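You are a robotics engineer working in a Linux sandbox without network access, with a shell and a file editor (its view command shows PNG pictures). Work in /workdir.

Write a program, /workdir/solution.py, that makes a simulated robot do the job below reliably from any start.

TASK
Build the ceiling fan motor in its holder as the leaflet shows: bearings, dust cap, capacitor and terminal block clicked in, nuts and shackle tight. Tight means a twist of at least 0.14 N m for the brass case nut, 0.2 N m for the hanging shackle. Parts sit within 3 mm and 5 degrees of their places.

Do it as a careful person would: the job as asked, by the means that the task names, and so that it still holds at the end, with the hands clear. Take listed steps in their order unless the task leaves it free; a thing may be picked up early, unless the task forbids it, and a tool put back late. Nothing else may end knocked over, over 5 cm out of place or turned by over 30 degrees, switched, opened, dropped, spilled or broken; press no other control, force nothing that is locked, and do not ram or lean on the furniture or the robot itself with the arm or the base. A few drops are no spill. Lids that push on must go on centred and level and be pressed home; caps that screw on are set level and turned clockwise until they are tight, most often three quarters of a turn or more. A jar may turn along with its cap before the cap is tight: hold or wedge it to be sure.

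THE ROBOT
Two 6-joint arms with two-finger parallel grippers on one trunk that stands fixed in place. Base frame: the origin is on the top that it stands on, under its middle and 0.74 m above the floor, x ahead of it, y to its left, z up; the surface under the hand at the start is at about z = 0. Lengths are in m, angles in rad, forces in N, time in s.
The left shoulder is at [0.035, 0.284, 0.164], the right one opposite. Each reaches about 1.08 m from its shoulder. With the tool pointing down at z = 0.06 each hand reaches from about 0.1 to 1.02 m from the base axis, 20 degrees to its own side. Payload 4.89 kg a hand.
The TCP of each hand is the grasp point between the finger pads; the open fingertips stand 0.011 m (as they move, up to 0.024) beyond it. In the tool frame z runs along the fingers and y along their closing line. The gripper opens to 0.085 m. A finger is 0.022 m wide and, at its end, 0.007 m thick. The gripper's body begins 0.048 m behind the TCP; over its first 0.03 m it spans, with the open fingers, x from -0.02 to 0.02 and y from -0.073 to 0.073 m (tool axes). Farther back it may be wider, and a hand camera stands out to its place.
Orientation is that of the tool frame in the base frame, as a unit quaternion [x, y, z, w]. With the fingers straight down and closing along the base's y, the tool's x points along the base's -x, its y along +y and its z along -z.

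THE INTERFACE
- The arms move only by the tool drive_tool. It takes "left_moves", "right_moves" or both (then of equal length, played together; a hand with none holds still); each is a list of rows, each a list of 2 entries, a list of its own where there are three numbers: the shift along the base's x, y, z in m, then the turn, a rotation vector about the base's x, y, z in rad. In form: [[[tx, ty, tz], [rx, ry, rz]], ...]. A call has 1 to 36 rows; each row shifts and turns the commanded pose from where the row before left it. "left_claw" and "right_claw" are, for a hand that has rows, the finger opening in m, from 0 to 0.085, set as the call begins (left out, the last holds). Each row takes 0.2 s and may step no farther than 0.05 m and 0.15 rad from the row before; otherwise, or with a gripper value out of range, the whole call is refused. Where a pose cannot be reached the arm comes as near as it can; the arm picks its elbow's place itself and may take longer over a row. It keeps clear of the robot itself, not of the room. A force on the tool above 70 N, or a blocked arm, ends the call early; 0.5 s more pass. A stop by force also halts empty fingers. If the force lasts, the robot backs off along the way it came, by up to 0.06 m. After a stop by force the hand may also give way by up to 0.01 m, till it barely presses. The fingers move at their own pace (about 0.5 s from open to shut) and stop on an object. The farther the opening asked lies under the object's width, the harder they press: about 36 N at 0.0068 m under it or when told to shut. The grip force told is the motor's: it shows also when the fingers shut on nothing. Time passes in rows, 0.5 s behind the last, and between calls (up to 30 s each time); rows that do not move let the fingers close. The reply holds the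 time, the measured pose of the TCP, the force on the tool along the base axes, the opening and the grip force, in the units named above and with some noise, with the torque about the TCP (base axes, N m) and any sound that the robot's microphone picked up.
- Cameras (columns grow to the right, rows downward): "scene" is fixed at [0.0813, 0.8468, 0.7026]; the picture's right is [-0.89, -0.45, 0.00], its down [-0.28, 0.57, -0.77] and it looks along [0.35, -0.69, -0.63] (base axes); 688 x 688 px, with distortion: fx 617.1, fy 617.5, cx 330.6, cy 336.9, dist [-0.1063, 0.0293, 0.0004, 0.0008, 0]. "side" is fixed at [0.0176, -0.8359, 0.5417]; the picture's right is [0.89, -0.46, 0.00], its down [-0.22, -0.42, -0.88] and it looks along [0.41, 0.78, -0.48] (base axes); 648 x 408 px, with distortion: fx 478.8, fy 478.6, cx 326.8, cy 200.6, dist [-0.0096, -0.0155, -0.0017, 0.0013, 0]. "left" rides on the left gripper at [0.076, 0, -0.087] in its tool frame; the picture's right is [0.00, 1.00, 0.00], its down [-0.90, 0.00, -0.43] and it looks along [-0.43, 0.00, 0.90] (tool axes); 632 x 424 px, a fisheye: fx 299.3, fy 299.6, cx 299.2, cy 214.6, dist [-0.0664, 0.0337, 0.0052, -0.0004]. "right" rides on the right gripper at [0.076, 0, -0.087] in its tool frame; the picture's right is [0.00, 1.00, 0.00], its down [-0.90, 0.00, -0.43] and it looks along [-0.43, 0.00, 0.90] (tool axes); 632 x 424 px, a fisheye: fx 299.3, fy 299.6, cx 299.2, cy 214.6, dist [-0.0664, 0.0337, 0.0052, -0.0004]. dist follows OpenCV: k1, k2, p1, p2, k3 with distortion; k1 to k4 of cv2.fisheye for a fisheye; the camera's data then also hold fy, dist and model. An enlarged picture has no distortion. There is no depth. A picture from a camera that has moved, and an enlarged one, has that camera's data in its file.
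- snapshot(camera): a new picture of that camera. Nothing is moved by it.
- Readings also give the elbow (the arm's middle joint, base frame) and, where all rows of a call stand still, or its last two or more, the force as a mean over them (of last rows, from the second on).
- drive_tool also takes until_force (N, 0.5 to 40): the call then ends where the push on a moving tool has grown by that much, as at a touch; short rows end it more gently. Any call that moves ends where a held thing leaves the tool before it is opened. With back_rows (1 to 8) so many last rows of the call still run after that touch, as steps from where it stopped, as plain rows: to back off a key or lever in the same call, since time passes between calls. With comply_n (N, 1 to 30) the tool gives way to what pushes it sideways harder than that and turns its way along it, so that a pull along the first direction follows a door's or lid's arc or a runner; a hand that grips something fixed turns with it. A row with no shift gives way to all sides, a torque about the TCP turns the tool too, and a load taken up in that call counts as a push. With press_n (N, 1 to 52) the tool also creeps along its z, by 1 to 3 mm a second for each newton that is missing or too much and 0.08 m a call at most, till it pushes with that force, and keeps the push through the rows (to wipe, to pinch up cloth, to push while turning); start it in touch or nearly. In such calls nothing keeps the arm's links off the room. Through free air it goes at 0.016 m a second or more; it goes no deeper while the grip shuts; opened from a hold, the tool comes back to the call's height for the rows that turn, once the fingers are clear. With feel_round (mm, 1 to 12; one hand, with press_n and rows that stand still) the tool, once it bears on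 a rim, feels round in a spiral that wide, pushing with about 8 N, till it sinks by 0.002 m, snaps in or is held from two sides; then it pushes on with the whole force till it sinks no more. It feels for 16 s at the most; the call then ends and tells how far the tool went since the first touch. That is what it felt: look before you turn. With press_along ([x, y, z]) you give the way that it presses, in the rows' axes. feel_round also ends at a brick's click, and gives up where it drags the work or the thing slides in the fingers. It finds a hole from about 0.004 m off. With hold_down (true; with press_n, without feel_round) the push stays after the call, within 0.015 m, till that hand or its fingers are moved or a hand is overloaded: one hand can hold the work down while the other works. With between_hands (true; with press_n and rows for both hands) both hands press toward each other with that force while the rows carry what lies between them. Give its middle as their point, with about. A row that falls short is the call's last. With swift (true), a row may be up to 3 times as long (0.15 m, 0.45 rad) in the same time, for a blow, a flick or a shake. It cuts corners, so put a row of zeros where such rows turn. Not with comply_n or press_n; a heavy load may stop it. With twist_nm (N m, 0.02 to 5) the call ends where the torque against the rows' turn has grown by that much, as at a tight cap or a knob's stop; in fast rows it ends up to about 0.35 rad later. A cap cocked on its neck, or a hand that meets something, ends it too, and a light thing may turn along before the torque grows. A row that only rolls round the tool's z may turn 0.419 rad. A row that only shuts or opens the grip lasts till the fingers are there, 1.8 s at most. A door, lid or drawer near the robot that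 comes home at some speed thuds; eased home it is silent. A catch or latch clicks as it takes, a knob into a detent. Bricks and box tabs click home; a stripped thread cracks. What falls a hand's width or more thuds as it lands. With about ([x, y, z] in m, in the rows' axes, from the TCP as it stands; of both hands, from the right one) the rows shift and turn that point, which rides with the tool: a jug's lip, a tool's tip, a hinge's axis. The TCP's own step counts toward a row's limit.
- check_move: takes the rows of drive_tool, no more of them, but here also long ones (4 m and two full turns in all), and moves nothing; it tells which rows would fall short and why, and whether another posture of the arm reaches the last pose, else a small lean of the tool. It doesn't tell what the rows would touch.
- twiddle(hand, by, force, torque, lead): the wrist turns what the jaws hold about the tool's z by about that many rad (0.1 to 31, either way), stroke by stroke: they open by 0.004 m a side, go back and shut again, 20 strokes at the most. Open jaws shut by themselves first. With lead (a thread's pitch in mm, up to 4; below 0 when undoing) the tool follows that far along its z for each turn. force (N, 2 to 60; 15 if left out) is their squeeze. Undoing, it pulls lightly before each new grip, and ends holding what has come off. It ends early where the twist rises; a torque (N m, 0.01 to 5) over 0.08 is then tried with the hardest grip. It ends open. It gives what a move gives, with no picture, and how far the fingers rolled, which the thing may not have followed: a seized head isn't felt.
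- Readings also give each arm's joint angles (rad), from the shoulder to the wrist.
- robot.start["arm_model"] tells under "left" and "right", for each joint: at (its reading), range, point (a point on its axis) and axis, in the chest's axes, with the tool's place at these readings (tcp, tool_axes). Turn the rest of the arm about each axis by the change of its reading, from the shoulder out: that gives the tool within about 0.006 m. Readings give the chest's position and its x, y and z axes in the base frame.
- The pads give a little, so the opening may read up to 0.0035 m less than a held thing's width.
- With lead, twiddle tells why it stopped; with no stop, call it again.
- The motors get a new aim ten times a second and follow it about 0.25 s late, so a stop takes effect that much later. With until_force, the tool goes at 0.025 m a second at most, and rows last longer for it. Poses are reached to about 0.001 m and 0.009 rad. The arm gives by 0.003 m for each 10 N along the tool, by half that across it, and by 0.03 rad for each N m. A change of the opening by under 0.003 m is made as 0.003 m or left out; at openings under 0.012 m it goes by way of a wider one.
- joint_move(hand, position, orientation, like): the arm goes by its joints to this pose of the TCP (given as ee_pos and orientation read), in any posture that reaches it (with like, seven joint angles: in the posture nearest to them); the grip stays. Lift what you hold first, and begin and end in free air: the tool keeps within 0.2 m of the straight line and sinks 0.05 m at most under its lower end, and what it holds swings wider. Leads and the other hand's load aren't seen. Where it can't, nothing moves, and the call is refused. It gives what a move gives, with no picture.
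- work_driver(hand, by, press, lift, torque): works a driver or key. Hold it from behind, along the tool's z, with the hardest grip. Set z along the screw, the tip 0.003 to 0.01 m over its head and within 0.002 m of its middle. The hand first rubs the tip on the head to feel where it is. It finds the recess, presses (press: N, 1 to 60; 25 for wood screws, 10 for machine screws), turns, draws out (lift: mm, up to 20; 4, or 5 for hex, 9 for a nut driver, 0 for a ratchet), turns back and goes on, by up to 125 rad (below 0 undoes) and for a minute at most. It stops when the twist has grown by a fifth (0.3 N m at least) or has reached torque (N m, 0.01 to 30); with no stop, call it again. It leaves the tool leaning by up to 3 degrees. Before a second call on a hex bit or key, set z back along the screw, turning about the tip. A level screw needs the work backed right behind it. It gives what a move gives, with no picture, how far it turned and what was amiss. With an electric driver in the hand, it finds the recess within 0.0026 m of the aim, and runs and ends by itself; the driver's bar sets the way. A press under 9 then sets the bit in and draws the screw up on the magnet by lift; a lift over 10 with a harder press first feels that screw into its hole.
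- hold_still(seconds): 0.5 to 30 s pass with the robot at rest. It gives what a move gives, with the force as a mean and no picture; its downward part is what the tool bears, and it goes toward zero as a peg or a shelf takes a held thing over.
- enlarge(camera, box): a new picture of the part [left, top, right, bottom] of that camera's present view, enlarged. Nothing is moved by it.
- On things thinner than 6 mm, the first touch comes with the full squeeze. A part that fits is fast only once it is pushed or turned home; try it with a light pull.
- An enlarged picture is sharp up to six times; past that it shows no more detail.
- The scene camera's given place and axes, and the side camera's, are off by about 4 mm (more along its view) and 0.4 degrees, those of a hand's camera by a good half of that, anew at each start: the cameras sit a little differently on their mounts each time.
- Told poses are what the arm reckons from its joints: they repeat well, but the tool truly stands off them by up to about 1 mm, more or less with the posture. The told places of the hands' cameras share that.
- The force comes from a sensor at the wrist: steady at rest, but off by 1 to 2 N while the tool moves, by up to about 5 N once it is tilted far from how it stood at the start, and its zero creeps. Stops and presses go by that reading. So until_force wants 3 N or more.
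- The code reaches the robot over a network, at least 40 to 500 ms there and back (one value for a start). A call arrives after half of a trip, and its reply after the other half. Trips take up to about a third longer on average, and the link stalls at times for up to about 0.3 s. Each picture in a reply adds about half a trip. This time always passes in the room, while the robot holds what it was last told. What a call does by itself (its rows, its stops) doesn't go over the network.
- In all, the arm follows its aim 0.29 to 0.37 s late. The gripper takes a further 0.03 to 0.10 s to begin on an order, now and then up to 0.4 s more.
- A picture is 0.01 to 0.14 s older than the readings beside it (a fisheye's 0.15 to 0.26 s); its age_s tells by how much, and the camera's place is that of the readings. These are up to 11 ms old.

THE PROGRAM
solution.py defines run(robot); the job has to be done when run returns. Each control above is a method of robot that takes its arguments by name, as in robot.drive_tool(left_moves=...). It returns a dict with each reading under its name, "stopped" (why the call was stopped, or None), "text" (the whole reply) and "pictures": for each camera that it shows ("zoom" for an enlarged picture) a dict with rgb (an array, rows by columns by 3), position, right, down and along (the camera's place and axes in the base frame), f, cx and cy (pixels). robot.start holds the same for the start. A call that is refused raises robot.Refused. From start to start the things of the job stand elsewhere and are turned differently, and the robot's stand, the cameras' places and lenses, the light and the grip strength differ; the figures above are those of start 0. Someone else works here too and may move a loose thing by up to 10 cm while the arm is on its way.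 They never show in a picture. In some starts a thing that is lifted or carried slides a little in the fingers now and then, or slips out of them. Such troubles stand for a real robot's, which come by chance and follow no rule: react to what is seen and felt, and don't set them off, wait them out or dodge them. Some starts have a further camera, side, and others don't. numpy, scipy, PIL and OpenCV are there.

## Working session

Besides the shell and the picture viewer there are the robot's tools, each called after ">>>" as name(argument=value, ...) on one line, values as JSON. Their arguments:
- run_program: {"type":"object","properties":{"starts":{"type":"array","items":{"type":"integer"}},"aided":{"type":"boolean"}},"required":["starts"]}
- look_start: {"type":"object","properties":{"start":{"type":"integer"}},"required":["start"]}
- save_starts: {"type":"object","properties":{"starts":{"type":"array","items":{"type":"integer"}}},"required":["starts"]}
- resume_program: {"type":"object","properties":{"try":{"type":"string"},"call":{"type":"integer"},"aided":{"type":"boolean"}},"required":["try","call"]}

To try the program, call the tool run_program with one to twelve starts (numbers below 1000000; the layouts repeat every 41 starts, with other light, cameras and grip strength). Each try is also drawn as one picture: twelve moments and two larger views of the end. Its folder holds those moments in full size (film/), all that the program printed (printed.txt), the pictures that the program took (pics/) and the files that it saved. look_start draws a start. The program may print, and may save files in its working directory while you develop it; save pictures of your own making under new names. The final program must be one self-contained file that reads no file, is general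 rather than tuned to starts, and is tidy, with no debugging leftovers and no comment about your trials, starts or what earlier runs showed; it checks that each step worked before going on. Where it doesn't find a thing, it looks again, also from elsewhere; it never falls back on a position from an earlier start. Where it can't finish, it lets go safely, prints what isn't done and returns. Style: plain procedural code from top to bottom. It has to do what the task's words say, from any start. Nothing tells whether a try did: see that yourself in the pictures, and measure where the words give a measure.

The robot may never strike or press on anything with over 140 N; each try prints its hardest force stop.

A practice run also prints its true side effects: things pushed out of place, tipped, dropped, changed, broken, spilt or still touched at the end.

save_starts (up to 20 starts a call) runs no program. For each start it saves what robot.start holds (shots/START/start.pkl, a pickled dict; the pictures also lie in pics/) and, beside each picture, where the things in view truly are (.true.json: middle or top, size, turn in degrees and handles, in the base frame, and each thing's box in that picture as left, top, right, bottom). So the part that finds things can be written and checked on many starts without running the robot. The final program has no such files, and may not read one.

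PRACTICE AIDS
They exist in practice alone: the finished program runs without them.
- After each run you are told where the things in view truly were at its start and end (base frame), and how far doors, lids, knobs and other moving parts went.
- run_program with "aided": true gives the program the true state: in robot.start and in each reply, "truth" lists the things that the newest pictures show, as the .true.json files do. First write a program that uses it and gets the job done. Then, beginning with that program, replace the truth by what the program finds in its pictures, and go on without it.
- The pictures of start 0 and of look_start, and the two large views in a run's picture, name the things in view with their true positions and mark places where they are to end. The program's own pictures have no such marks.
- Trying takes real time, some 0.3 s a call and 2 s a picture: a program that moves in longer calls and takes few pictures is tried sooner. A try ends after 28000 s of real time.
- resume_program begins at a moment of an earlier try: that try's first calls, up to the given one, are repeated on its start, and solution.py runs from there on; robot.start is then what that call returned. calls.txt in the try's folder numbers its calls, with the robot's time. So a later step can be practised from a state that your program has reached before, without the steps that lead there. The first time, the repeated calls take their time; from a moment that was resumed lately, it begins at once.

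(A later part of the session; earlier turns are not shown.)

```bash
cd /workdir; cat src/10_arm.py src/20_shapes.py
```

```text
from itertools import product

import cv2
import numpy as np
from scipy.ndimage import maximum_filter
from scipy.spatial import cKDTree
from scipy.spatial.transform import Rotation

MM = 0.001
UP = np.array([0., 0., 1.])
HANDS = ('right', 'left')
OTHER = {'left': 'right', 'right': 'left'}
MIRROR = {'left': np.array([1., -1., 1.]), 'right': np.ones(3)}
SHOULDER = np.array([0.06, -0.42, 0.164])
JOINT_LOW = np.array([-2.9, -1.6, 0.2, -1.1, 0.45, -2.95])
JOINT_HIGH = np.array([2.9, 1.9, 2.8, 4.7, 2.7, 2.95])
CAMERA_AT = np.array([0.0757, 0., -0.087])
CAMERA_AXES = Rotation.from_euler('zy', [90, -25.5], degrees=True).as_matrix()
STILL = [[0, 0, 0], [0, 0, 0]]

W = {}


class Trouble(Exception):
    """A step did not work."""


class Missing(Trouble):
    """A part is not where it was thought to be."""


class Lost(Exception):
    """The job cannot be finished."""


# ---------------------------------------------------------------- geometry

def rot(v):
    return cv2.Rodrigues(np.asarray(v, float))[0]


def rotvec(R):
    return Rotation.from_matrix(R).as_rotvec()


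def norm(v):
    return np.linalg.norm(v, axis=-1)


def unit(v):
    v = np.asarray(v, float)
    return v / (norm(v)[..., None] + 1e-12)


def cross(a, b):
    return np.array([a[1] * b[2] - a[2] * b[1], a[2] * b[0] - a[0] * b[2], a[0] * b[1] - a[1] * b[0]])


def level(angle):
    return np.array([np.cos(angle), np.sin(angle), 0.])


def frame(p=(0, 0, 0), R=None):
    T = np.eye(4)
    T[:3, 3] = p
    if R is not None:
        T[:3, :3] = R
    return T


def inverse(T):
    return frame(-T[:3, :3].T @ T[:3, 3], T[:3, :3].T)


def moved(T, points):
    return points @ T[:3, :3].T + T[:3, 3]


def shifted(T, d):
    return frame(T[:3, 3] + d, T[:3, :3])


def turned(T, v, about=None):
    about = T[:3, 3] if about is None else about
    return frame(about + rot(v) @ (T[:3, 3] - about), rot(v) @ T[:3, :3])


def swing(a, b):
    """The shortest turn that takes direction a to direction b, as a rotation vector."""
    n = cross(a, b)
    return (unit(n) if norm(n) > 1e-9 else np.array([1., 0, 0])) * np.arctan2(norm(n), a @ b)


def heading(v):
    return np.arctan2(v[1], v[0])


def tilt_of(T):
    return np.arccos(np.clip(T[2, 2], -1, 1))


def downward(yaw, lean=0.):
    """Tool axes with the fingers down, leaning towards yaw. At a positive lean the camera is on the upper side."""
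    return rot([0, 0, yaw]) @ rot([0, np.pi - lean, 0]) @ rot([0, 0, np.pi])


# ---------------------------------------------------------------- the arms' shape

def joints_for(hand, T):
    """The joint angles for a pose of the tool; None if it is out of reach."""
    m = MIRROR[hand]
    z, x = T[:3, 2] * m, T[:3, 0] * m
    w = T[:3, 3] * m - 0.242 * z - SHOULDER
    r = np.hypot(w[0], w[1])
    if r < 0.15:
        return None
    q1 = heading(w) - np.arcsin(0.134 / r)
    ahead, side = level(q1), level(q1 + np.pi / 2)
    u = unit(cross(z, side))
    a, b = (w - 0.1 * u) @ ahead, (w - 0.1 * u)[2]
    c = (a * a + b * b - 0.425 ** 2 - 0.392 ** 2) / (2 * 0.425 * 0.392)
    if abs(c) > 1:
        return None
    q3 = np.arccos(c)
    q2 = np.arctan2(a, b) - np.arctan2(0.392 * np.sin(q3), 0.425 + 0.392 * c)
    q = np.array([q1, q2, q3, q2 + q3 + np.arctan2(u[2], u @ ahead), np.arccos(z @ side),
                  np.arctan2(x @ cross(u, z), -x @ u)])
    return q if np.all(q > JOINT_LOW) and np.all(q < JOINT_HIGH) else None


def arm_at(hand, q):
    """The tool's frame, and balls (x, y, z, radius) that fill the arm: 28 for its links, then 12 for its wrist."""
    ahead, side = level(q[0]), level(q[0] + np.pi / 2)
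    elbow = SHOULDER + 0.425 * (ahead * np.sin(q[1]) + UP * np.cos(q[1]))
    wrist = elbow + 0.392 * (ahead * np.sin(q[1] + q[2]) + UP * np.cos(q[1] + q[2]))
    u = ahead * np.cos(q[3] - q[1] - q[2]) + UP * np.sin(q[3] - q[1] - q[2])
    z = side * np.cos(q[4]) + cross(side, u) * np.sin(q[4])
    x = cross(u, z) * np.sin(q[5]) - u * np.cos(q[5])
    w = wrist + 0.134 * side + 0.1 * u
    links = [(SHOULDER - 0.14 * UP, SHOULDER + 0.01 * UP, 0.072, 4),
             (SHOULDER + 0.06 * side, SHOULDER + 0.16 * side, 0.066, 4),
             (0.9 * SHOULDER + 0.1 * elbow + 0.138 * side, elbow + 0.138 * side, 0.058, 9),
             (elbow + 0.01 * side, elbow + 0.16 * side, 0.064, 3),
             (0.9 * elbow + 0.1 * wrist, 0.15 * elbow + 0.85 * wrist, 0.046, 8),
             (wrist - 0.02 * side, wrist + 0.09 * side, 0.047, 4),
             (w - 0.125 * u, w - 0.04 * u, 0.047, 3),
             (w - 0.025 * z, w + 0.09 * z, 0.045, 5)]
    m = MIRROR[hand]
    balls = np.vstack([np.c_[np.linspace(a, b, n) * m, np.full(n, r)] for a, b, r, n in links])
    return frame((w + 0.242 * z) * m, np.c_[x * m, cross(z * m, x * m), z * m]), balls


def finger_reach(width):
    """How far the fingertips stand beyond the TCP at this opening."""
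    return 0.0243 - 0.05715 + np.sqrt(0.05715 ** 2 - ((width - 0.012) / 2) ** 2)


def hand_boxes(width, shut=None):
    """Low and high corners of boxes that fill the hand while it shuts from width to shut. The pads come first."""
    shut = width if shut is None else shut
    tip, root = finger_reach(shut) / MM, finger_reach(width) / MM - 37.5
    a, b = shut / 2 / MM, width / 2 / MM
    finger = [(-11, a, root, 11, b + 7, tip), (-8, a + 7, root, 8, b + 14, tip - 6),
              (-14, a + 1, root - 22, 14, b + 36, root + 4)]
    boxes = [box for x0, y0, z0, x1, y1, z1 in finger
             for box in ((x0, y0, z0, x1, y1, z1), (x0, -y1, z0, x1, -y0, z1))]
    span = 67 + b / 5
    boxes += [(-21, -span, -100, 21, span, -46), (-21, a - 8, -50, 21, b + 20, root - 8),
              (-21, -b - 20, -50, 21, 8 - a, root - 8), (-40, -32, -160, 40, 32, -98), (-26, -41, -160, 26, 41, -98),
              (-58, -22, -122, -30, 22, -80), (62, -17, -116, 101, 17, -79), (38, -8, -128, 75, 8, -100)]
    return np.array(boxes).reshape(-1, 2, 3) * MM


def box_gaps(boxes, points):
    """Distance of every point from every box."""
    middle, half = np.float32([boxes.mean(1), (boxes[:, 1] - boxes[:, 0]) / 2])[..., None]
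    squares = 0
    for i, along in enumerate(np.ascontiguousarray(points.T, np.float32)):
        squares = squares + np.maximum(abs(along - middle[:, i]) - half[:, i], 0) ** 2
    return np.sqrt(squares)


def ball_gap(a, b):
    return (norm(a[:, None, :3] - b[:, :3]) - a[:, None, 3] - b[:, 3]).min()


def own_gap(T, balls, boxes):
    """How near the hand and wrist come to their own arm."""
    hand = box_gaps(boxes, moved(inverse(T), balls[:28, :3])) - balls[:28, 3]
    return min(hand.min(), ball_gap(balls[32:], balls[:17]))


# ---------------------------------------------------------------- the parts' shapes (in mm, z up as they are fitted)

def lathe(*profile, at=(0, 0, 0), turn=(0, 0, 0), sides=32, stretch=(1, 1)):
    """A turned body. The profile runs outwards, up and inwards: (radius, height[, paint from here on])."""
    paint = []
    for point in profile:
        paint.append(point[2] if len(point) > 2 else paint[-1])
    rz = np.array([point[:2] for point in profile], float)
    a = (np.arange(sides) + 0.5) * 2 * np.pi / sides
    ring = np.c_[np.cos(a), np.sin(a)] * stretch * (1 + (np.pi / sides) ** 2 / 3 if sides > 6 else 1)
    grid = np.dstack([rz[:, None, :1] * ring, np.repeat(rz[:, 1:], sides, 1)])
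    return (grid @ rot(turn).T + at) * MM, paint


def brick(x0, x1, y0, y1, z0, z1, paint):
    return lathe((0, z0, paint), (2 ** 0.5, z0), (2 ** 0.5, z1), (0, z1), sides=4,
                 at=((x0 + x1) / 2, (y0 + y1) / 2, 0), stretch=((x1 - x0) / 2, (y1 - y0) / 2))


def rod(r, z0, z1, paint, sides=16, **place):
    return lathe((0, z0, paint), (r, z0), (r, z1), (0, z1), sides=sides, **place)


def shape(pieces, step):
    """Faces of the pieces, and samples of their edges and of their skin, about step mm apart."""
    faces, edges, skin = [], [], []
    for grid, paint in pieces:
        quads = np.stack([grid, np.roll(grid, -1, 1), np.roll(grid, (-1, -1), (0, 1)), np.roll(grid, -1, 0)], 2)
        normals = np.cross(quads[:, :, 2] - quads[:, :, 0], quads[:, :, 3] - quads[:, :, 1])
        real, normals, sides = norm(normals)[:, 0] > 1e-10, unit(normals), grid.shape[1]
        for i in np.flatnonzero(real):
            faces.append(quads[i])
            a, b, c, d = quads[i].transpose(1, 0, 2)
            crease = normals[i, 0] @ normals[i - 1, 0] < 0.93 or paint[i] != paint[i - 1]
            crease = crease and 'coil' not in (paint[i], paint[i - 1])
            for p, q, beside, sharp in ((a, b, normals[i - 1], crease), (a, d, np.roll(normals[i], 1, 0), sides <= 6)):
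                length = norm(q - p).max()
                if length > 1e-5 and np.abs(beside - normals[i]).max() + (q is b) * sharp > 1e-6:
                    count = int(length / step / MM) + 1
                    for s in (np.arange(count) + 0.5) / count:
                        edges.append(np.c_[p + s * (q - p), unit(q - p), normals[i], beside,
                                           np.full(sides, sharp), norm(q - p) / count])
            rows = int(norm(d - a).max() / step / MM) + 1
            for t in (np.arange(rows) + 0.5) / rows:
                p, q = a + t * (d - a), b + t * (c - b)
                count = int(norm(q - p).max() / step / MM) + 1
                for s in (np.arange(count) + 0.5) / count:
                    skin.append(np.c_[p + s * (q - p), normals[i], norm(q - p) * norm(d - a) / count / rows,
                                      np.full(sides, list(PAINTS).index(paint[i]))])
    edges, skin = np.vstack(edges), np.vstack(skin)
    cloud = np.vstack([edges[edges[:, 12] > 0, :3], skin[:, :3]])
    cloud = cloud[np.unique(np.round(cloud / step / MM), axis=0, return_index=True)[1]]
    low, high = cloud.min(0), cloud.max(0)
    return dict(faces=np.vstack(faces), edges=edges, skin=skin, cloud=cloud, middle=(low + high) / 2,
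                height=high[2], size=norm(cloud - (low + high) / 2).max(),
                paint=list(PAINTS)[np.argmax(np.bincount(skin[:, 7].astype(int), skin[:, 6] * (skin[:, 7] > 0)))])


# Each paint's ranges of log brightness, log red/green and log green/blue, against those of the bench top.
PAINTS = {'any': None,
          'brass': ((-1.6, 1.2), (-0.3, 0.25), (0.22, 2.0)),
          'yellow': ((-0.2, 1.0), (-0.25, 0.1), (0.2, 1.2)),
          'copper': ((-1.0, 0.6), (0.18, 0.8), (-0.1, 0.5)),
          'coil': ((-1.5, 0.6), (0.2, 1.0), (0.1, 1.5)),
          'red': ((-0.6, 0.8), (0.12, 1.0), (-0.6, -0.02)),
          'blue': ((-0.7, 0.7), (-1.0, -0.3), (-1.3, -0.55)),
          'navy': ((-1.3, 0.1), (-0.6, -0.17), (-0.9, -0.33)),
          'black': ((-3.5, -0.65), (-0.5, 0.03), (-0.6, -0.03)),
          'white': ((-0.05, 1.3), (-0.45, -0.06), (-0.5, -0.05)),
          'steel': ((-0.4, 1.2), (-0.45, -0.09), (-0.55, -0.1)),
          'iron': ((-1.5, 0.2), (-0.45, -0.09), (-0.55, -0.1)),
          'grey': ((-3.5, 1.2), (-0.45, -0.07), (-0.55, -0.08)),
          'metal': ((-0.75, 1.2), (-0.45, -0.05), (-0.55, -0.07)),
          'wood': ((-1.0, 0.6), (-0.09, 0.1), (-0.11, 0.17))}

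STUD_RADIUS = 73
STUDS = [level(a)[:2] * STUD_RADIUS for a in np.radians([0, 120, 240])]
FLANGE, STUD_TOP = 44, 64
RAIL, WASHER_PITCH = 3.2, 46


def bearing(bore, seal, outer, height, paint):
    return [lathe((bore + 0.7, 0, 'steel'), (seal[0], 0, paint), (seal[1], 0, 'steel'), (outer - 0.4, 0, 'any'),
                  (outer, 0.4), (outer, height - 0.4), (outer - 0.4, height, 'steel'), (seal[1], height, paint),
                  (seal[0], height, 'steel'), (bore + 0.7, height, 'any'), (bore, height - 0.7), (bore, 0.7))]


def stud(x, y, foot=FLANGE):
    return lathe((0, foot, 'any'), (2.5, foot), (2.5, STUD_TOP - 1.6), (1.5, STUD_TOP), (0, STUD_TOP), at=(x, y, 0), sides=16)


def washer(z):
    return lathe((3.2, 0, 'steel'), (7.7, 0, 'any'), (8, 0.3), (8, 1.7), (7.7, 2, 'steel'), (3.2, 2, 'any'), (2.9, 1.7), (2.9, 0.3),
                 at=(0, 0, z))


def build_shapes():
    across = (np.pi / 2, 0, 0)
    case = [lathe((0, 12, 'any'), (50, 12), (62, 41), (80, 41), (80, 43), (79, FLANGE, 'iron'), (66, FLANGE, 'metal'),
                  (61.5, FLANGE, 'any'), (60.3, 42.8), (60.3, 34), (53.3, 34, 'iron'), (38, 16), (20.8, 16, 'any'), (20.8, 27),
                  (17.3, 27), (16.1, 25.9), (16.1, 21), (10.8, 21), (10.8, 16), (0, 16), sides=64)]
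    case += [stud(x, y) for x, y in STUDS]
    upper_shaft = [(7.4, 72), (4.9, 72), (4.9, 139.5), (5, 139.6), (5, 152.5), (4, 155.5), (0, 155.5)]
    pocket = [brick(-34.1, -32.1, -17.3, 17.3, 3, 7.8, 'navy'), brick(-15.9, -13.9, -17.3, 17.3, 3, 7.8, 'navy'),
              brick(-32.1, -15.9, -17.3, -15.3, 3, 7.8, 'navy'), brick(-32.1, -15.9, 15.3, 17.3, 3, 7.8, 'navy')]
    pieces = {
        'case': (case, 4),
        'holder': ([brick(-92, 92, -92, 92, 0, 10, 'any'),
                    lathe((66, 10, 'any'), (86, 10), (86, 39), (66, 39), sides=48)], 4),
        'tray': ([brick(-65, 65, -75, 75, 0, 12, 'any'), brick(-0.3, 6.7, -66, 66, 12, 20, 'any')]
                 + [rod(r, 12, 22, 'any', at=(x, y, 0)) for x, y, r in
                    ((-37, -22, 2.3), (-37, 14, 2.3), (-37, 50, 2.3), (45, -38, 4.5), (45, 14, 4.5), (45, 52, 6.5))], 4),
        'stand': ([lathe((11, 0, 'any'), (46, 0), (46, 19, 'wood'), (11, 19, 'any'), sides=48)], 4),
        'lump': ([rod(30, 0, 25, 'any')], 4),
        'red bearing': (bearing(6.05, (8.15, 13.75), 16, 10, 'red'), 2.5),
        'blue bearing': (bearing(7.5, (9.9, 15), 17.5, 11, 'blue'), 2.5),
        'rotor ring': ([lathe((51, 0, 'any'), (57.3, 0), (57.3, 2.9), (59.9, 2.9), (59.9, 16.9), (57.3, 16.9, 'yellow'),
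                              (57.3, 20), (51, 20, 'any'), (51, 16.9), (48.8, 16.9), (48.8, 2.9), (51, 2.9), sides=64)], 4),
        'stator': ([lathe((0, 0, 'any'), (5.9, 0), (5.9, 10), (10.5, 10), (10.5, 37.8), (7.4, 37.8), *upper_shaft),
                    lathe((10.5, 14.7, 'any'), (48.5, 14.7), (48.5, 26.8), (42.5, 26.8, 'coil'), (40, 30), (35, 30),
                          (33, 26.8, 'any'), (28.5, 26.8, 'coil'), (26, 30), (23, 30), (20.5, 26.8, 'any'), (10.5, 26.8),
                          sides=48)], 3),
        'shaft': ([lathe((0, 52, 'any'), (7.4, 52), *upper_shaft, at=(0, 0, 22))], 1.5),
        'stud': ([stud(0, 0, 48.5)], 0.7),
        'stud in washer': ([stud(0, 0, 50.5), washer(48.5)], 0.7),
        'studs': ([stud(x, y) for x, y in STUDS], 1),
        'holes': ([rod(3, 4.45, 4.5, 'any', at=(x, y, 0)) for x, y in STUDS], 1),
        'spacer': ([lathe((8.3, 0, 'brass'), (10.7, 0), (10.7, 14), (8.3, 14), (7.65, 13.3), (7.65, 0.7))], 2.5),
        'cover': ([lathe((61, 0, 'any'), (63.5, 0), (63.5, 2, 'copper'), (80, 2), (80, 4.5), (63.9, 4.5), (63.9, 13),
                         (61.6, 16.5), (42, 22.5), (22, 25, 'any'), (22, 36.3), (21.4, 37), (18.7, 37), (17.7, 35.8),
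                         (17.7, 30), (12, 30), (12, 23), sides=64)], 4),
        'washer': ([washer(0)], 1.5),
        'nut': ([lathe((0, 14, 'any'), (3, 14), (3, 0, 'brass'), (5.5, 0), (5.5, 16), (9.2, 16), (9.8, 16.9), (9.8, 27.1), (9.2, 28),
                       (0, 28))], 2),
        'dust cap': ([lathe((22.3, 0, 'any'), (25, 0), (25, 11), (23.9, 12, 'steel'), (8.25, 12, 'any'), (8.25, 10),
                            (22.3, 10))], 3),
        'carrier plate': ([lathe((5.2, 0, 'navy'), (40, 0), (40, 3), (9.4, 3), (9.4, 27.8), (5.2, 27.8, 'any'), sides=48),
                           lathe((12.7, 3, 'navy'), (14.7, 3), (14.7, 10), (12.7, 10), at=(25, 0, 0))] + pocket, 3),
        'terminal block': ([brick(-7.7, 7.7, -15, 15, 0, 11.5, 'white')]
                           + [brick(-7.7, 7.7, y - 3.6, y + 3.6, 11.5, 17, 'white') for y in (-10.2, 0, 10.2)]
                           + [rod(2.3, 17, 17.1, 'any', 8, at=(x, y, 0)) for x in (-4, 4) for y in (-10, 0, 10)], 2),
        'capacitor': ([lathe((0, 0, 'white'), (11.8, 0), (12.6, 0.8), (12.6, 37.2), (11.8, 38), (11.2, 38, 'copper'), (0, 38)),
                       rod(2.5, 38, 42, 'any', 8)], 2.5),
        'sleeve': ([lathe((5.8, 0, 'black'), (9.4, 0), (9.4, 27), (5.8, 27), (5.15, 26.3), (5.15, 0.7))], 2.5),
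        'canopy': ([lathe((41, 0, 'copper'), (43, 0), (43, 42), (36.7, 53.2), (14.6, 56), (14.6, 67.2), (13.8, 68),
                          (4.9, 68, 'any'), (4.9, 54), (41, 42), sides=48)], 4),
        'shackle': ([lathe((0, 14, 'any'), (5, 14), (5, 0, 'metal'), (12.5, 0), (12.5, 17), (0, 17)),
                     brick(-12, 12, -13.2, 13.2, 17, 21, 'metal'), brick(-12, 12, -13.2, -11.2, 21, 53.5, 'metal'),
                     brick(-12, 12, 11.2, 13.2, 21, 53.5, 'metal'),
                     rod(4.2, -16.2, 16.2, 'any', 8, at=(0, 0, 41.6), turn=across),
                     lathe((0, -11, 'black'), (13.3, -11), (13.3, -7), (9, -2), (9, 2), (13.3, 7), (13.3, 11), (0, 11),
                           at=(0, 0, 41.6), turn=across, sides=24)], 2.5)}
    return {kind: shape(*made) for kind, made in pieces.items()}
```

```bash
cd /workdir; cat src/30_sight.py src/35_find.py
```

```text
# ---------------------------------------------------------------- pictures and matching shapes to them

def project(pic, points):
    v = (points - pic['eye']) @ pic['axes'].T
    return v[..., :2] / v[..., 2:] * pic['f'] + pic['centre']


def ray_at(pic, uv):
    return unit(np.r_[(np.asarray(uv) - pic['centre']) / pic['f'], 1] @ pic['axes'])


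def on_level(pic, uv, z):
    ray = ray_at(pic, uv)
    return pic['eye'] + ray * (z - pic['eye'][2]) / ray[2]


def in_view(pic, points, border=4):
    uv = project(pic, points)
    ahead = (points - pic['eye']) @ pic['axes'][2] > 0.02
    return ahead & (uv.min(-1) > border) & (uv.max(-1) < len(pic['rgb']) - 1 - border)


def hidden(eye, points, faces):
    """Which points lie behind one of the faces, seen from the eye."""
    corners = (faces - eye).astype(np.float32)
    normals = np.cross(corners[:, 2] - corners[:, 0], corners[:, 3] - corners[:, 1])
    front = (normals * corners[:, 0]).sum(1) < 0
    corners, normals = corners[front], normals[front]
    rays = ((points - eye) * (1 - 0.0006 / norm(points - eye))[:, None]).astype(np.float32)
    hit = rays @ normals.T < (normals * corners[:, 0]).sum(1)
    for i in range(4):
        hit &= rays @ np.cross(corners[:, i], corners[:, i - 1] - corners[:, i]).T >= 0
    return hit.any(1)


def seen(form, T, pic, points):
    """Which of a shape's points (in its own frame) the picture shows."""
    world = moved(T, points)
    good = in_view(pic, world)
    good[good] = ~hidden(moved(inverse(T), pic['eye']), points[good], form['faces'])
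    for screen in pic['screens']:
        good[good] = ~hidden(pic['eye'], world[good], screen)
    return good


def thinned(rows, most):
    return rows if len(rows) <= most else rows[(np.arange(most) * 0.618034 % 1 * len(rows)).astype(int)]


def outline(form, T, pic, most=900):
    """The shape's edges in the picture: their points, pixels, normals in the picture and lengths."""
    e = form['edges']
    to_eye = moved(inverse(T), pic['eye']) - e[:, :3]
    one, two = (e[:, 6:9] * to_eye).sum(1) > 0, (e[:, 9:12] * to_eye).sum(1) > 0
    e = thinned(e[(one != two) | (one & (e[:, 12] > 0))], most)
    e = e[seen(form, T, pic, e[:, :3])]
    points = moved(T, e[:, :3])
    uv = project(pic, points)
    along = project(pic, points + e[:, 3:6] @ T[:3, :3].T * MM) - uv
    return points, uv, unit(along)[:, ::-1] * [1, -1], norm(along) * e[:, 13]


def painted(form, T, pic, most=300):
    """The shape's painted skin in the picture: pixels, paints and areas."""
    s = form['skin']
    facing = (s[:, 3:6] * unit(moved(inverse(T), pic['eye']) - s[:, :3])).sum(1)
    s = thinned(np.c_[s, facing][(facing > 0.1) & (s[:, 7] > 0)], most)
    s = s[seen(form, T, pic, s[:, :3])]
    return project(pic, moved(T, s[:, :3])), s[:, 7].astype(int), s[:, 6] * s[:, 8]


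def tones(rgb):
    r, g, b = np.moveaxis(rgb.astype(np.float32) + 4, -1, 0)
    return np.stack([np.log(r + g + b), np.log(r / g), np.log(g / b)], -1)


def paint_map(tone, paint):
    """How well each pixel's tone matches a paint, from 0 to 1."""
    out = np.ones(tone.shape[:-1], np.float32)
    for i, ((low, high), soft) in enumerate(zip(PAINTS[paint], (0.3, 0.08, 0.1))):
        out *= np.clip(np.minimum(tone[..., i] - low, high - tone[..., i]) / soft + 0.5, 0, 1)
    return out


def layer(pic, shrink, name):
    """A map made from the picture at 1/shrink of its size: a paint's share, or the edges' doubled direction."""
    if (shrink, name) not in pic['layers']:
        small = cv2.resize(pic['rgb'].astype(np.float32), None, fx=1 / shrink, fy=1 / shrink, interpolation=cv2.INTER_AREA)
        if name == 'edges':
            soft = cv2.GaussianBlur(np.sqrt(small + 4), (0, 0), 0.7)
            gx, gy = cv2.Sobel(soft, -1, 1, 0) / 8, cv2.Sobel(soft, -1, 0, 1) / 8
            xx, xy, yy = (gx * gx).sum(2), (gx * gy).sum(2), (gy * gy).sum(2)
            out = np.dstack([xx - yy, 2 * xy]) / (xx + yy + 0.06 + 0.12 * np.sqrt(xx + yy))[..., None]
        else:
            out = paint_map(tones(cv2.GaussianBlur(small, (0, 0), 0.7)) - W['bench'][pic['hand']], name)[..., None]
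        pic['layers'][shrink, name] = np.pad(out, ((64, 64), (64, 64), (0, 0)))
    return pic['layers'][shrink, name]


def slide_sum(image, uv, weights, shrink, reach):
    """The weighted sum of a layer at the pixels, for every shift of them up to reach."""
    u, v = np.round((uv + 0.5) / shrink - 0.5).astype(int).T + 64 - reach
    windows = np.lib.stride_tricks.sliding_window_view(image, (2 * reach + 1,) * 2, (0, 1))
    return np.tensordot(weights.astype(np.float32), windows[v, u], 2)


def match_map(form, T, pic, shrink, reach):
    """How well the shape matches the picture, by edges and by paint, for every shift of it up to reach."""
    _, uv, n, length = outline(form, T, pic, 500)
    if len(uv) < 20:
        return np.zeros((2 * reach + 1,) * 2)
    doubled = np.c_[n[:, 0] ** 2 - n[:, 1] ** 2, 2 * n[:, 0] * n[:, 1]] * (length / length.sum())[:, None]
    score = slide_sum(layer(pic, shrink, 'edges'), uv, doubled, shrink, reach)
    uv, paint, area = painted(form, T, pic)
    if len(uv) < 5:
        return score
    for i in set(paint):
        weights = area[paint == i, None] / area.sum()
        score += 0.7 * slide_sum(layer(pic, shrink, list(PAINTS)[i]), uv[paint == i], weights, shrink, reach)
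    return score / 1.7


def shrink_for(pic, T, cell):
    return max(1, int(round(cell * pic['f'] / norm(T[:3, 3] - pic['eye']))))


def spill(form, T, pic, shrink):
    """How much of the shape's main paint the picture shows just outside its outline."""
    points, uv, n, length = outline(form, T, pic, 150)
    side = np.c_[n, np.zeros(len(n))] @ pic['axes'] * 2.2 * MM
    beside = np.vstack([points + side, points - side])
    behind = moved(inverse(T), beside + unit(beside - pic['eye']) * 2 * form['size'])
    free = in_view(pic, beside) & ~hidden(moved(inverse(T), pic['eye']), behind, form['faces'])
    if free.sum() < 5 or form['paint'] in ('any', 'wood'):
        return 0.
    weights = np.tile(length, 2)[free, None]
    return slide_sum(layer(pic, shrink, form['paint']), project(pic, beside[free]), weights / weights.sum(), shrink, 0)[0, 0]


def match(form, T, pics, cell=0.4 * MM, alone=True):
    """How well the shape matches the pictures, up to 1. alone: nothing of its own colour should be round it."""
    scores = [match_map(form, T, pic, shrink_for(pic, T, cell), 0)[0, 0]
              - (0.4 * spill(form, T, pic, shrink_for(pic, T, cell)) if alone else 0) for pic in pics]
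    return float(np.mean(scores))


def evidence(form, T, pics):
    """The match, beyond what chance gives, weighted by how much of the shape's outline it rests on."""
    return (match(form, T, pics) - 0.2) * sum(outline(form, T, pic, 9000)[3].sum() for pic in pics)


def search(form, poses, pics, reach, cell=0.6 * MM, rises=(0,)):
    """Each pose slid sideways, and by one of the rises, to where it matches best: (score, pose), the best first."""
    middle = np.mean([moved(T, form['middle']) for T in poses], 0)
    across = np.arange(-int(reach / cell), int(reach / cell) + 1) * cell
    shifts = np.stack(np.meshgrid(across, across, rises), -1).reshape(-1, 3)
    maps = []
    for pic in pics:
        shrink = shrink_for(pic, frame(middle), cell)
        uv = np.clip(np.round((project(pic, middle + shifts) - project(pic, middle)) / shrink), -62, 62).astype(int)
        maps.append((pic, shrink, np.abs(uv).max(), uv + np.abs(uv).max()))
    found = []
    for T in poses:
        score = np.mean([match_map(form, T, pic, shrink, cells)[uv[:, 1], uv[:, 0]] for pic, shrink, cells, uv in maps], 0)
        found.append((float(score.max()), shifted(T, shifts[score.argmax()])))
    return sorted(found, key=lambda item: -item[0])


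def edge_offsets(form, T, pic, reach):
    """For the shape's edge points: which way and how far (m) the picture's nearest edge lies, and a weight."""
    points, uv, n, length = outline(form, T, pic)
    if len(points) < 20:
        return np.zeros((0, 3)), np.zeros((0, 3)), np.zeros(0), np.zeros(0)
    scale = pic['f'] / np.median((points - pic['eye']) @ pic['axes'][2])
    sigma = max(reach * scale, 1.)
    step = max(0.5, sigma / 5)
    blur = round(max(0.7, step), 1)
    if blur not in pic['layers']:
        pic['layers'][blur] = cv2.GaussianBlur(np.sqrt(pic['rgb'].astype(np.float32) + 4), (0, 0), blur)
    d = np.arange(-14, 15) * step
    profile = 0
    for side in (-2, 0, 2):
        at = (uv[:, None] + d[:, None] * n[:, None] + side * n[:, None, ::-1] * [1, -1]).astype(np.float32)
        profile = profile + cv2.remap(pic['layers'][blur], at, None, cv2.INTER_LINEAR, borderMode=cv2.BORDER_REPLICATE)
    slope = norm(profile[:, 2:] - profile[:, :-2]) / (6 * step) * max(blur, 1)
    before, here, after, d = slope[:, :-2], slope[:, 1:-1], slope[:, 2:], d[2:-2]
    merit = (here >= before) * (here > after) * here ** 2 / (here ** 2 + 0.06) * np.exp(-0.5 * (d / sigma) ** 2)
    i, j = np.arange(len(points)), merit.argmax(1)
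    offset = d[j] + step * 0.5 * (after - before)[i, j] / np.maximum((2 * here - before - after)[i, j], 1e-6)
    v = (points - pic['eye']) @ pic['axes'].T
    way = np.c_[n, -(n * v[:, :2]).sum(1) / v[:, 2]] @ pic['axes']
    return points, way, np.clip(offset, d[0], d[-1]) * v[:, 2] / pic['f'], merit[i, j] * length / length.sum()


def robust_step(J, offset, weight, reach, prior, drift):
    """The least squares step that moves edges by their offsets, held back by a prior, with outliers faded out."""
    step = np.zeros(J.shape[1])
    for _ in range(4):
        w = weight / (1 + ((offset - J @ step) / (0.5 * reach)) ** 2) * 40 / (0.15 * MM) ** 2
        step = np.linalg.solve(J.T @ (J * w[:, None]) + prior, J.T @ (w * offset) - prior @ drift)
    return step


def fit(form, T, pics, slack, axes=np.eye(3), reaches=(1.2, 0.8, 0.5, 0.35, 0.25)):
    """The pose near T that puts the shape's edges on those of the pictures.

    slack: how far it may be from T, in mm along and degrees about the three axes."""
    both = np.kron(np.eye(2), axes)
    prior = both @ np.diag((np.array(slack) * np.repeat([MM, np.pi / 180], 3)) ** -2.) @ both.T
    drift = np.zeros(6)
    for reach in reaches:
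        middle = moved(T, form['middle'])
        points, way, offset, weight = map(np.concatenate, zip(*[edge_offsets(form, T, p, reach * MM) for p in pics]))
        step = robust_step(np.c_[way, np.cross(points - middle, way)], offset, weight, reach * MM, prior, drift)
        T = shifted(turned(T, step[3:], middle), step[:3])
        drift += step
    return T


# ---------------------------------------------------------------- finding the things on the bench

UPRIGHT, ON_SIDE, ON_FLANK, ON_HEAD = (0, 0, 0), (0, np.pi / 2, 0), (np.pi / 2, 0, 0), (np.pi, 0, 0)

# Of each kind: the paint that gives it away, that paint's spread and height in mm, and the ways it can lie.
# A way comes with the turn in degrees after which it looks the same, and a handicap if it shows little detail.
KINDS = {'case': ('iron', 45, 35, [(UPRIGHT, 0, 0)]),
         'cover': ('copper', 45, 15, [(UPRIGHT, 0, 0)]),
         'canopy': ('copper', 20, 45, [(UPRIGHT, 0, 0)]),
         'stator': ('coil', 25, 33, [(UPRIGHT, 0, 0)]),
         'rotor ring': ('yellow', 50, 20, [(UPRIGHT, 0, 0)]),
         'carrier plate': ('navy', 20, 5, [(UPRIGHT, 360, 0)]),
         'tray': (None, 40, 20, [(UPRIGHT, 360, 0)]),
         'stand': (None, 45, 18, [(UPRIGHT, 0, 0.4)]),
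         'blue bearing': ('blue', 12, 11, [(UPRIGHT, 0, 0)]),
         'red bearing': ('red', 11, 10, [(UPRIGHT, 0, 0)]),
         'dust cap': ('steel', 15, 12, [(UPRIGHT, 0, 0), (ON_HEAD, 0, 0.1)]),
         'washer': ('steel', 5, 12, [(UPRIGHT, 0, 0)]),
         'capacitor': ('white', 10, 18, [(ON_SIDE, 360, 0), (UPRIGHT, 0, 0), (ON_HEAD, 0, 0.15)]),
         'shackle': ('grey', 12, 18, [(ON_SIDE, 360, 0), (UPRIGHT, 180, 0), (ON_FLANK, 360, 0.05)]),
         'terminal block': ('white', 8, 14, [(UPRIGHT, 180, 0), (ON_SIDE, 360, 0.2), (ON_FLANK, 360, 0.25),
                                             (ON_HEAD, 180, 0.25)]),
         'sleeve': ('black', 7, 15, [(UPRIGHT, 0, 0), (ON_SIDE, 180, 0)]),
         'nut': ('brass', 7, 14, [(ON_SIDE, 360, 0), (UPRIGHT, 0, 0.08), (ON_HEAD, 0, 0.05)]),
         'spacer': ('brass', 7, 12, [(UPRIGHT, 0, 0), (ON_SIDE, 180, 0)])}

ON_STAND = 0.0043
FLAT_TOPPED = ('tray', 'holder', 'stand', 'dust cap', 'red bearing', 'blue bearing')

# The work place as it stands round the holder: the bench from its edge to the tape, the leaflet and the wall.
BENCH_SIDES = (-0.53, 0.44)
LEAFLET_FOOT, LEAFLET_TOP, LEAFLET_HALF = 0.165, (0.329, 0.265), 0.215
WALL = 0.36


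def form_of(thing):
    return W['shapes'][thing['kind']]


def middle_of(thing):
    return moved(thing['T'], form_of(thing)['middle'])


def cloud_of(thing):
    return moved(thing['T'], form_of(thing)['cloud'])


def resting(kind, R, spot):
    """The pose in which a part with these axes has its middle over the spot and its lowest point at its height."""
    form = W['shapes'][kind]
    middle = R @ form['middle']
    return frame(np.asarray(spot) - [middle[0], middle[1], (form['cloud'] @ R[2]).min() * (R[2, 2] < 0.99)], R)


def rest_axes(way, period, step=15):
    return [rot([0, 0, np.radians(yaw)]) @ rot(way) for yaw in range(0, period or 1, step)]


def supports(spot, things):
    """The heights at which something at about this spot could rest: on the bench or on one of the things."""
    tops = np.vstack([cloud_of(thing) for thing in things if thing['kind'] in FLAT_TOPPED] + [np.ones((1, 3))])
    tops = tops[norm(tops[:, :2] - spot[:2]) < 0.02]
    heights = set()
    for offset in ((0, 0), (0.009, 0), (-0.009, 0), (0, 0.009), (0, -0.009)):
        heights.add(round(tops[norm(tops[:, :2] - spot[:2] - offset) < 0.004, 2].max(initial=0.), 3))
    return sorted(heights)


def furniture():
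    """Corner points of the robot's feet and trunk and, once the holder is known, of the leaflet."""
    ring = np.array([level(a) for a in np.arange(12) * np.pi / 6])
    solids = [np.vstack([ring * r + (x, y, 0), ring * r + (x, y, 0.2)])
              for x, y, r in ((0.06, -0.42, 0.078), (0.06, 0.42, 0.078), (0.01, 0, 0.06))]
    if 'case' in W:
        solids.append(W['case']['T'][:3, 3] + [(x, y, z) for x, z in ((LEAFLET_FOOT, 0), LEAFLET_TOP, (WALL, 0))
                                               for y in (-LEAFLET_HALF, LEAFLET_HALF)])
    return solids


def cover_up(mask, pic, points, shrink):
    """Clears from the mask what the points' hull hides."""
    ahead = (points - pic['eye']) @ pic['axes'][2] > 0.02
    if ahead.sum() > 2:
        cv2.fillConvexPoly(mask, cv2.convexHull((project(pic, points[ahead]) / shrink).astype(np.int32)), 0)


def open_view(pic, things, small):
    """At a quarter of the picture's size: where it shows something other than furniture, the hand or a large thing."""
    mask = np.ones((len(pic['rgb']) // 4,) * 2, np.uint8)
    if small:
        wide = int(0.035 * pic['f'] / pic['eye'][2] / 4) * 2 + 1
        foreign = (layer(pic, 4, 'wood')[64:-64, 64:-64, 0] < 0.5).astype(np.uint8)
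        mask -= cv2.morphologyEx(foreign, cv2.MORPH_OPEN, cv2.getStructuringElement(cv2.MORPH_ELLIPSE, (wide, wide)))
    for solid in furniture() + [faces.reshape(-1, 3) for faces in pic['screens']]:
        cover_up(mask, pic, solid, 4)
    for thing in things:
        if form_of(thing)['size'] > 0.04 and thing['kind'] not in ('tray', 'holder'):
            solid = np.ones_like(mask)
            for face in (project(pic, moved(thing['T'], form_of(thing)['faces'])) / 4).astype(np.int32):
                cv2.fillConvexPoly(solid, face, 0)
            mask *= cv2.erode(solid, np.ones((3, 3)))
    return mask


def within_reach(kind, spot):
    if kind == 'case':
        return 0.2 < spot[0] < 0.55 and abs(spot[1]) < 0.25
    x, y, _ = spot - W['case']['T'][:3, 3]
    return spot[0] > 0.03 and x < (LEAFLET_FOOT if abs(y) < LEAFLET_HALF - 0.01 else WALL) and BENCH_SIDES[0] < y < BENCH_SIDES[1] + 0.015


def likely_spots(kind, pics, masks):
    """Places where the kind's paint gathers, the most likely first."""
    paint, spread, height, _ = KINDS[kind]
    peaks = []
    for pic, mask in zip(pics, masks):
        sigma = spread * MM * pic['f'] / pic['eye'][2] / 4
        share = layer(pic, 4, paint)[64:-64, 64:-64, 0] * mask
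        cue = cv2.GaussianBlur(share, (0, 0), sigma, borderType=cv2.BORDER_CONSTANT)
        if spread < 10:
            cue -= 1.5 * cv2.GaussianBlur(share, (0, 0), 3 * sigma)
        for v, u in np.argwhere((cue == maximum_filter(cue, int(2 * sigma) + 3)) & (cue > 0.03)):
            peaks.append((cue[v, u], on_level(pic, np.array([u, v]) * 4 + 1.5, height * MM)))
    spots = []
    for _, spot in sorted(peaks, key=lambda peak: -peak[0]):
        if within_reach(kind, spot) and all(norm(spot - other) > max(0.012, spread * MM) for other in spots):
            spots.append(spot)
    return spots


def best_view(pics, masks, spot, radius):
    """The picture that shows the spot and its surroundings most fully and directly."""
    points = spot + radius * np.array([(0, 0, 0), (1, 0, 0), (-1, 0, 0), (0, 1, 0), (0, -1, 0)])
    costs = []
    for pic, mask in zip(pics, masks):
        u, v = (project(pic, points[in_view(pic, points)]) / 4).astype(int).T
        costs.append(norm((pic['eye'] - spot)[:2]) - 0.03 * mask[v, u].sum() - 0.2 * len(u))
    return pics[int(np.argmin(costs))]


def overlap(a, b):
    """The share of the smaller thing's outline, seen from above, that it shares with the other at the same height."""
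    small, large = sorted((a, b), key=lambda thing: form_of(thing)['size'])
    points, cloud = cloud_of(small), cloud_of(large)
    if norm(middle_of(a) - middle_of(b)) > form_of(a)['size'] + form_of(b)['size'] + 0.01:
        return 0.
    if a['kind'] == b['kind'] and norm((middle_of(a) - middle_of(b))[:2]) < 0.015:
        return 1.
    hull = cv2.convexHull((cloud[:, :2] / MM).astype(np.float32))
    inside = np.array([cv2.pointPolygonTest(hull, tuple(p / MM), True) > -2 for p in thinned(points[:, :2], 60)])
    return inside.mean() * (points[:, 2].min() < min(cloud[:, 2].max(), form_of(large)['height']) - 0.004)


def spots_to_try(kind, pics, masks, things):
    if kind == 'stand':
        return [spot for x in np.arange(0.15, 0.7, 0.13) for y in np.arange(-0.55, 0.5, 0.13)
                for spot in [np.array([x, y, 0.018])] if within_reach(kind, spot)]
    if kind == 'tray':
        return [middle_of(thing) for thing in things if thing['kind'] == 'washer'][:2]
    spots = likely_spots(kind, pics, masks)
    if kind == 'washer':
        spots[:0] = [moved(thing['T'], np.array([RAIL, y, 22]) * MM) for thing in things if thing['kind'] == 'tray'
                     for y in (-WASHER_PITCH, 0, WASHER_PITCH)]
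    spots.sort(key=lambda spot: spot[1] > (W['case']['T'][1, 3] + BENCH_SIDES[1] if 'case' in W else 1) - 0.012 or any(
        norm((spot - middle_of(thing))[:2]) < 0.6 * form_of(thing)['size'] < 0.02 for thing in things))
    return spots[:14 if W['shapes'][kind]['size'] < 0.04 else 4]


def guesses(kind, pics, things):
    """Poses that things of this kind may have in pictures taken from above, each with its score."""
    form, (_, spread, height, ways) = W['shapes'][kind], KINDS[kind]
    small = form['size'] < 0.04
    masks = [open_view(pic, things, small) for pic in pics]
    found = []
    for spot in spots_to_try(kind, pics, masks, things):
        pic = best_view(pics, masks, spot, 0.8 * form['size'])
        if not in_view(pic, spot):
            continue
        tries = []
        for z in supports(spot, things)[-(kind == 'washer'):] if small else [0.] + [ON_STAND] * (kind == 'stator'):
            under = on_level(pic, project(pic, spot), z + height * MM) * [1, 1, 0] + z * UP
            for way, period, handicap in ways:
                poses = [resting(kind, R, under) for R in rest_axes(way, period, 15 if small else 6)]
                best = search(form, poses, [pic], (3 + 1.5 * spread) * MM, max(0.9, spread / 25) * MM)
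                tries += [(score - handicap, T, handicap) for score, T in best[:2 if small else 4]]
        for _, T, handicap in sorted(tries, key=lambda item: -item[0])[:5]:
            T = fit(form, T, [pic], (2, 2, 0.3, 0.5, 0.5, 6), reaches=(1.2, 0.8, 0.6) if small else (4, 3, 2, 1.2, 0.8))
            found.append(dict(kind=kind, T=T, score=match(form, T, [pic], 0.6 * MM) - handicap))
    return found


def find(wanted, pics, things):
    """The best matches for the wanted kinds that have room beside each other and the given things."""
    wanted, chosen = list(wanted), []
    for thing in sorted((guess for kind in set(wanted) for guess in guesses(kind, pics, things)), key=lambda t: -t['score']):
        others = [other for other in chosen + things if 'tray' not in (thing['kind'], other['kind'])
                  and other['kind'] != 'holder']
        if thing['kind'] in wanted and thing['score'] > 0.25 and all(overlap(thing, other) < 0.5 for other in others):
            wanted.remove(thing['kind'])
            chosen.append(thing)
    return chosen
```

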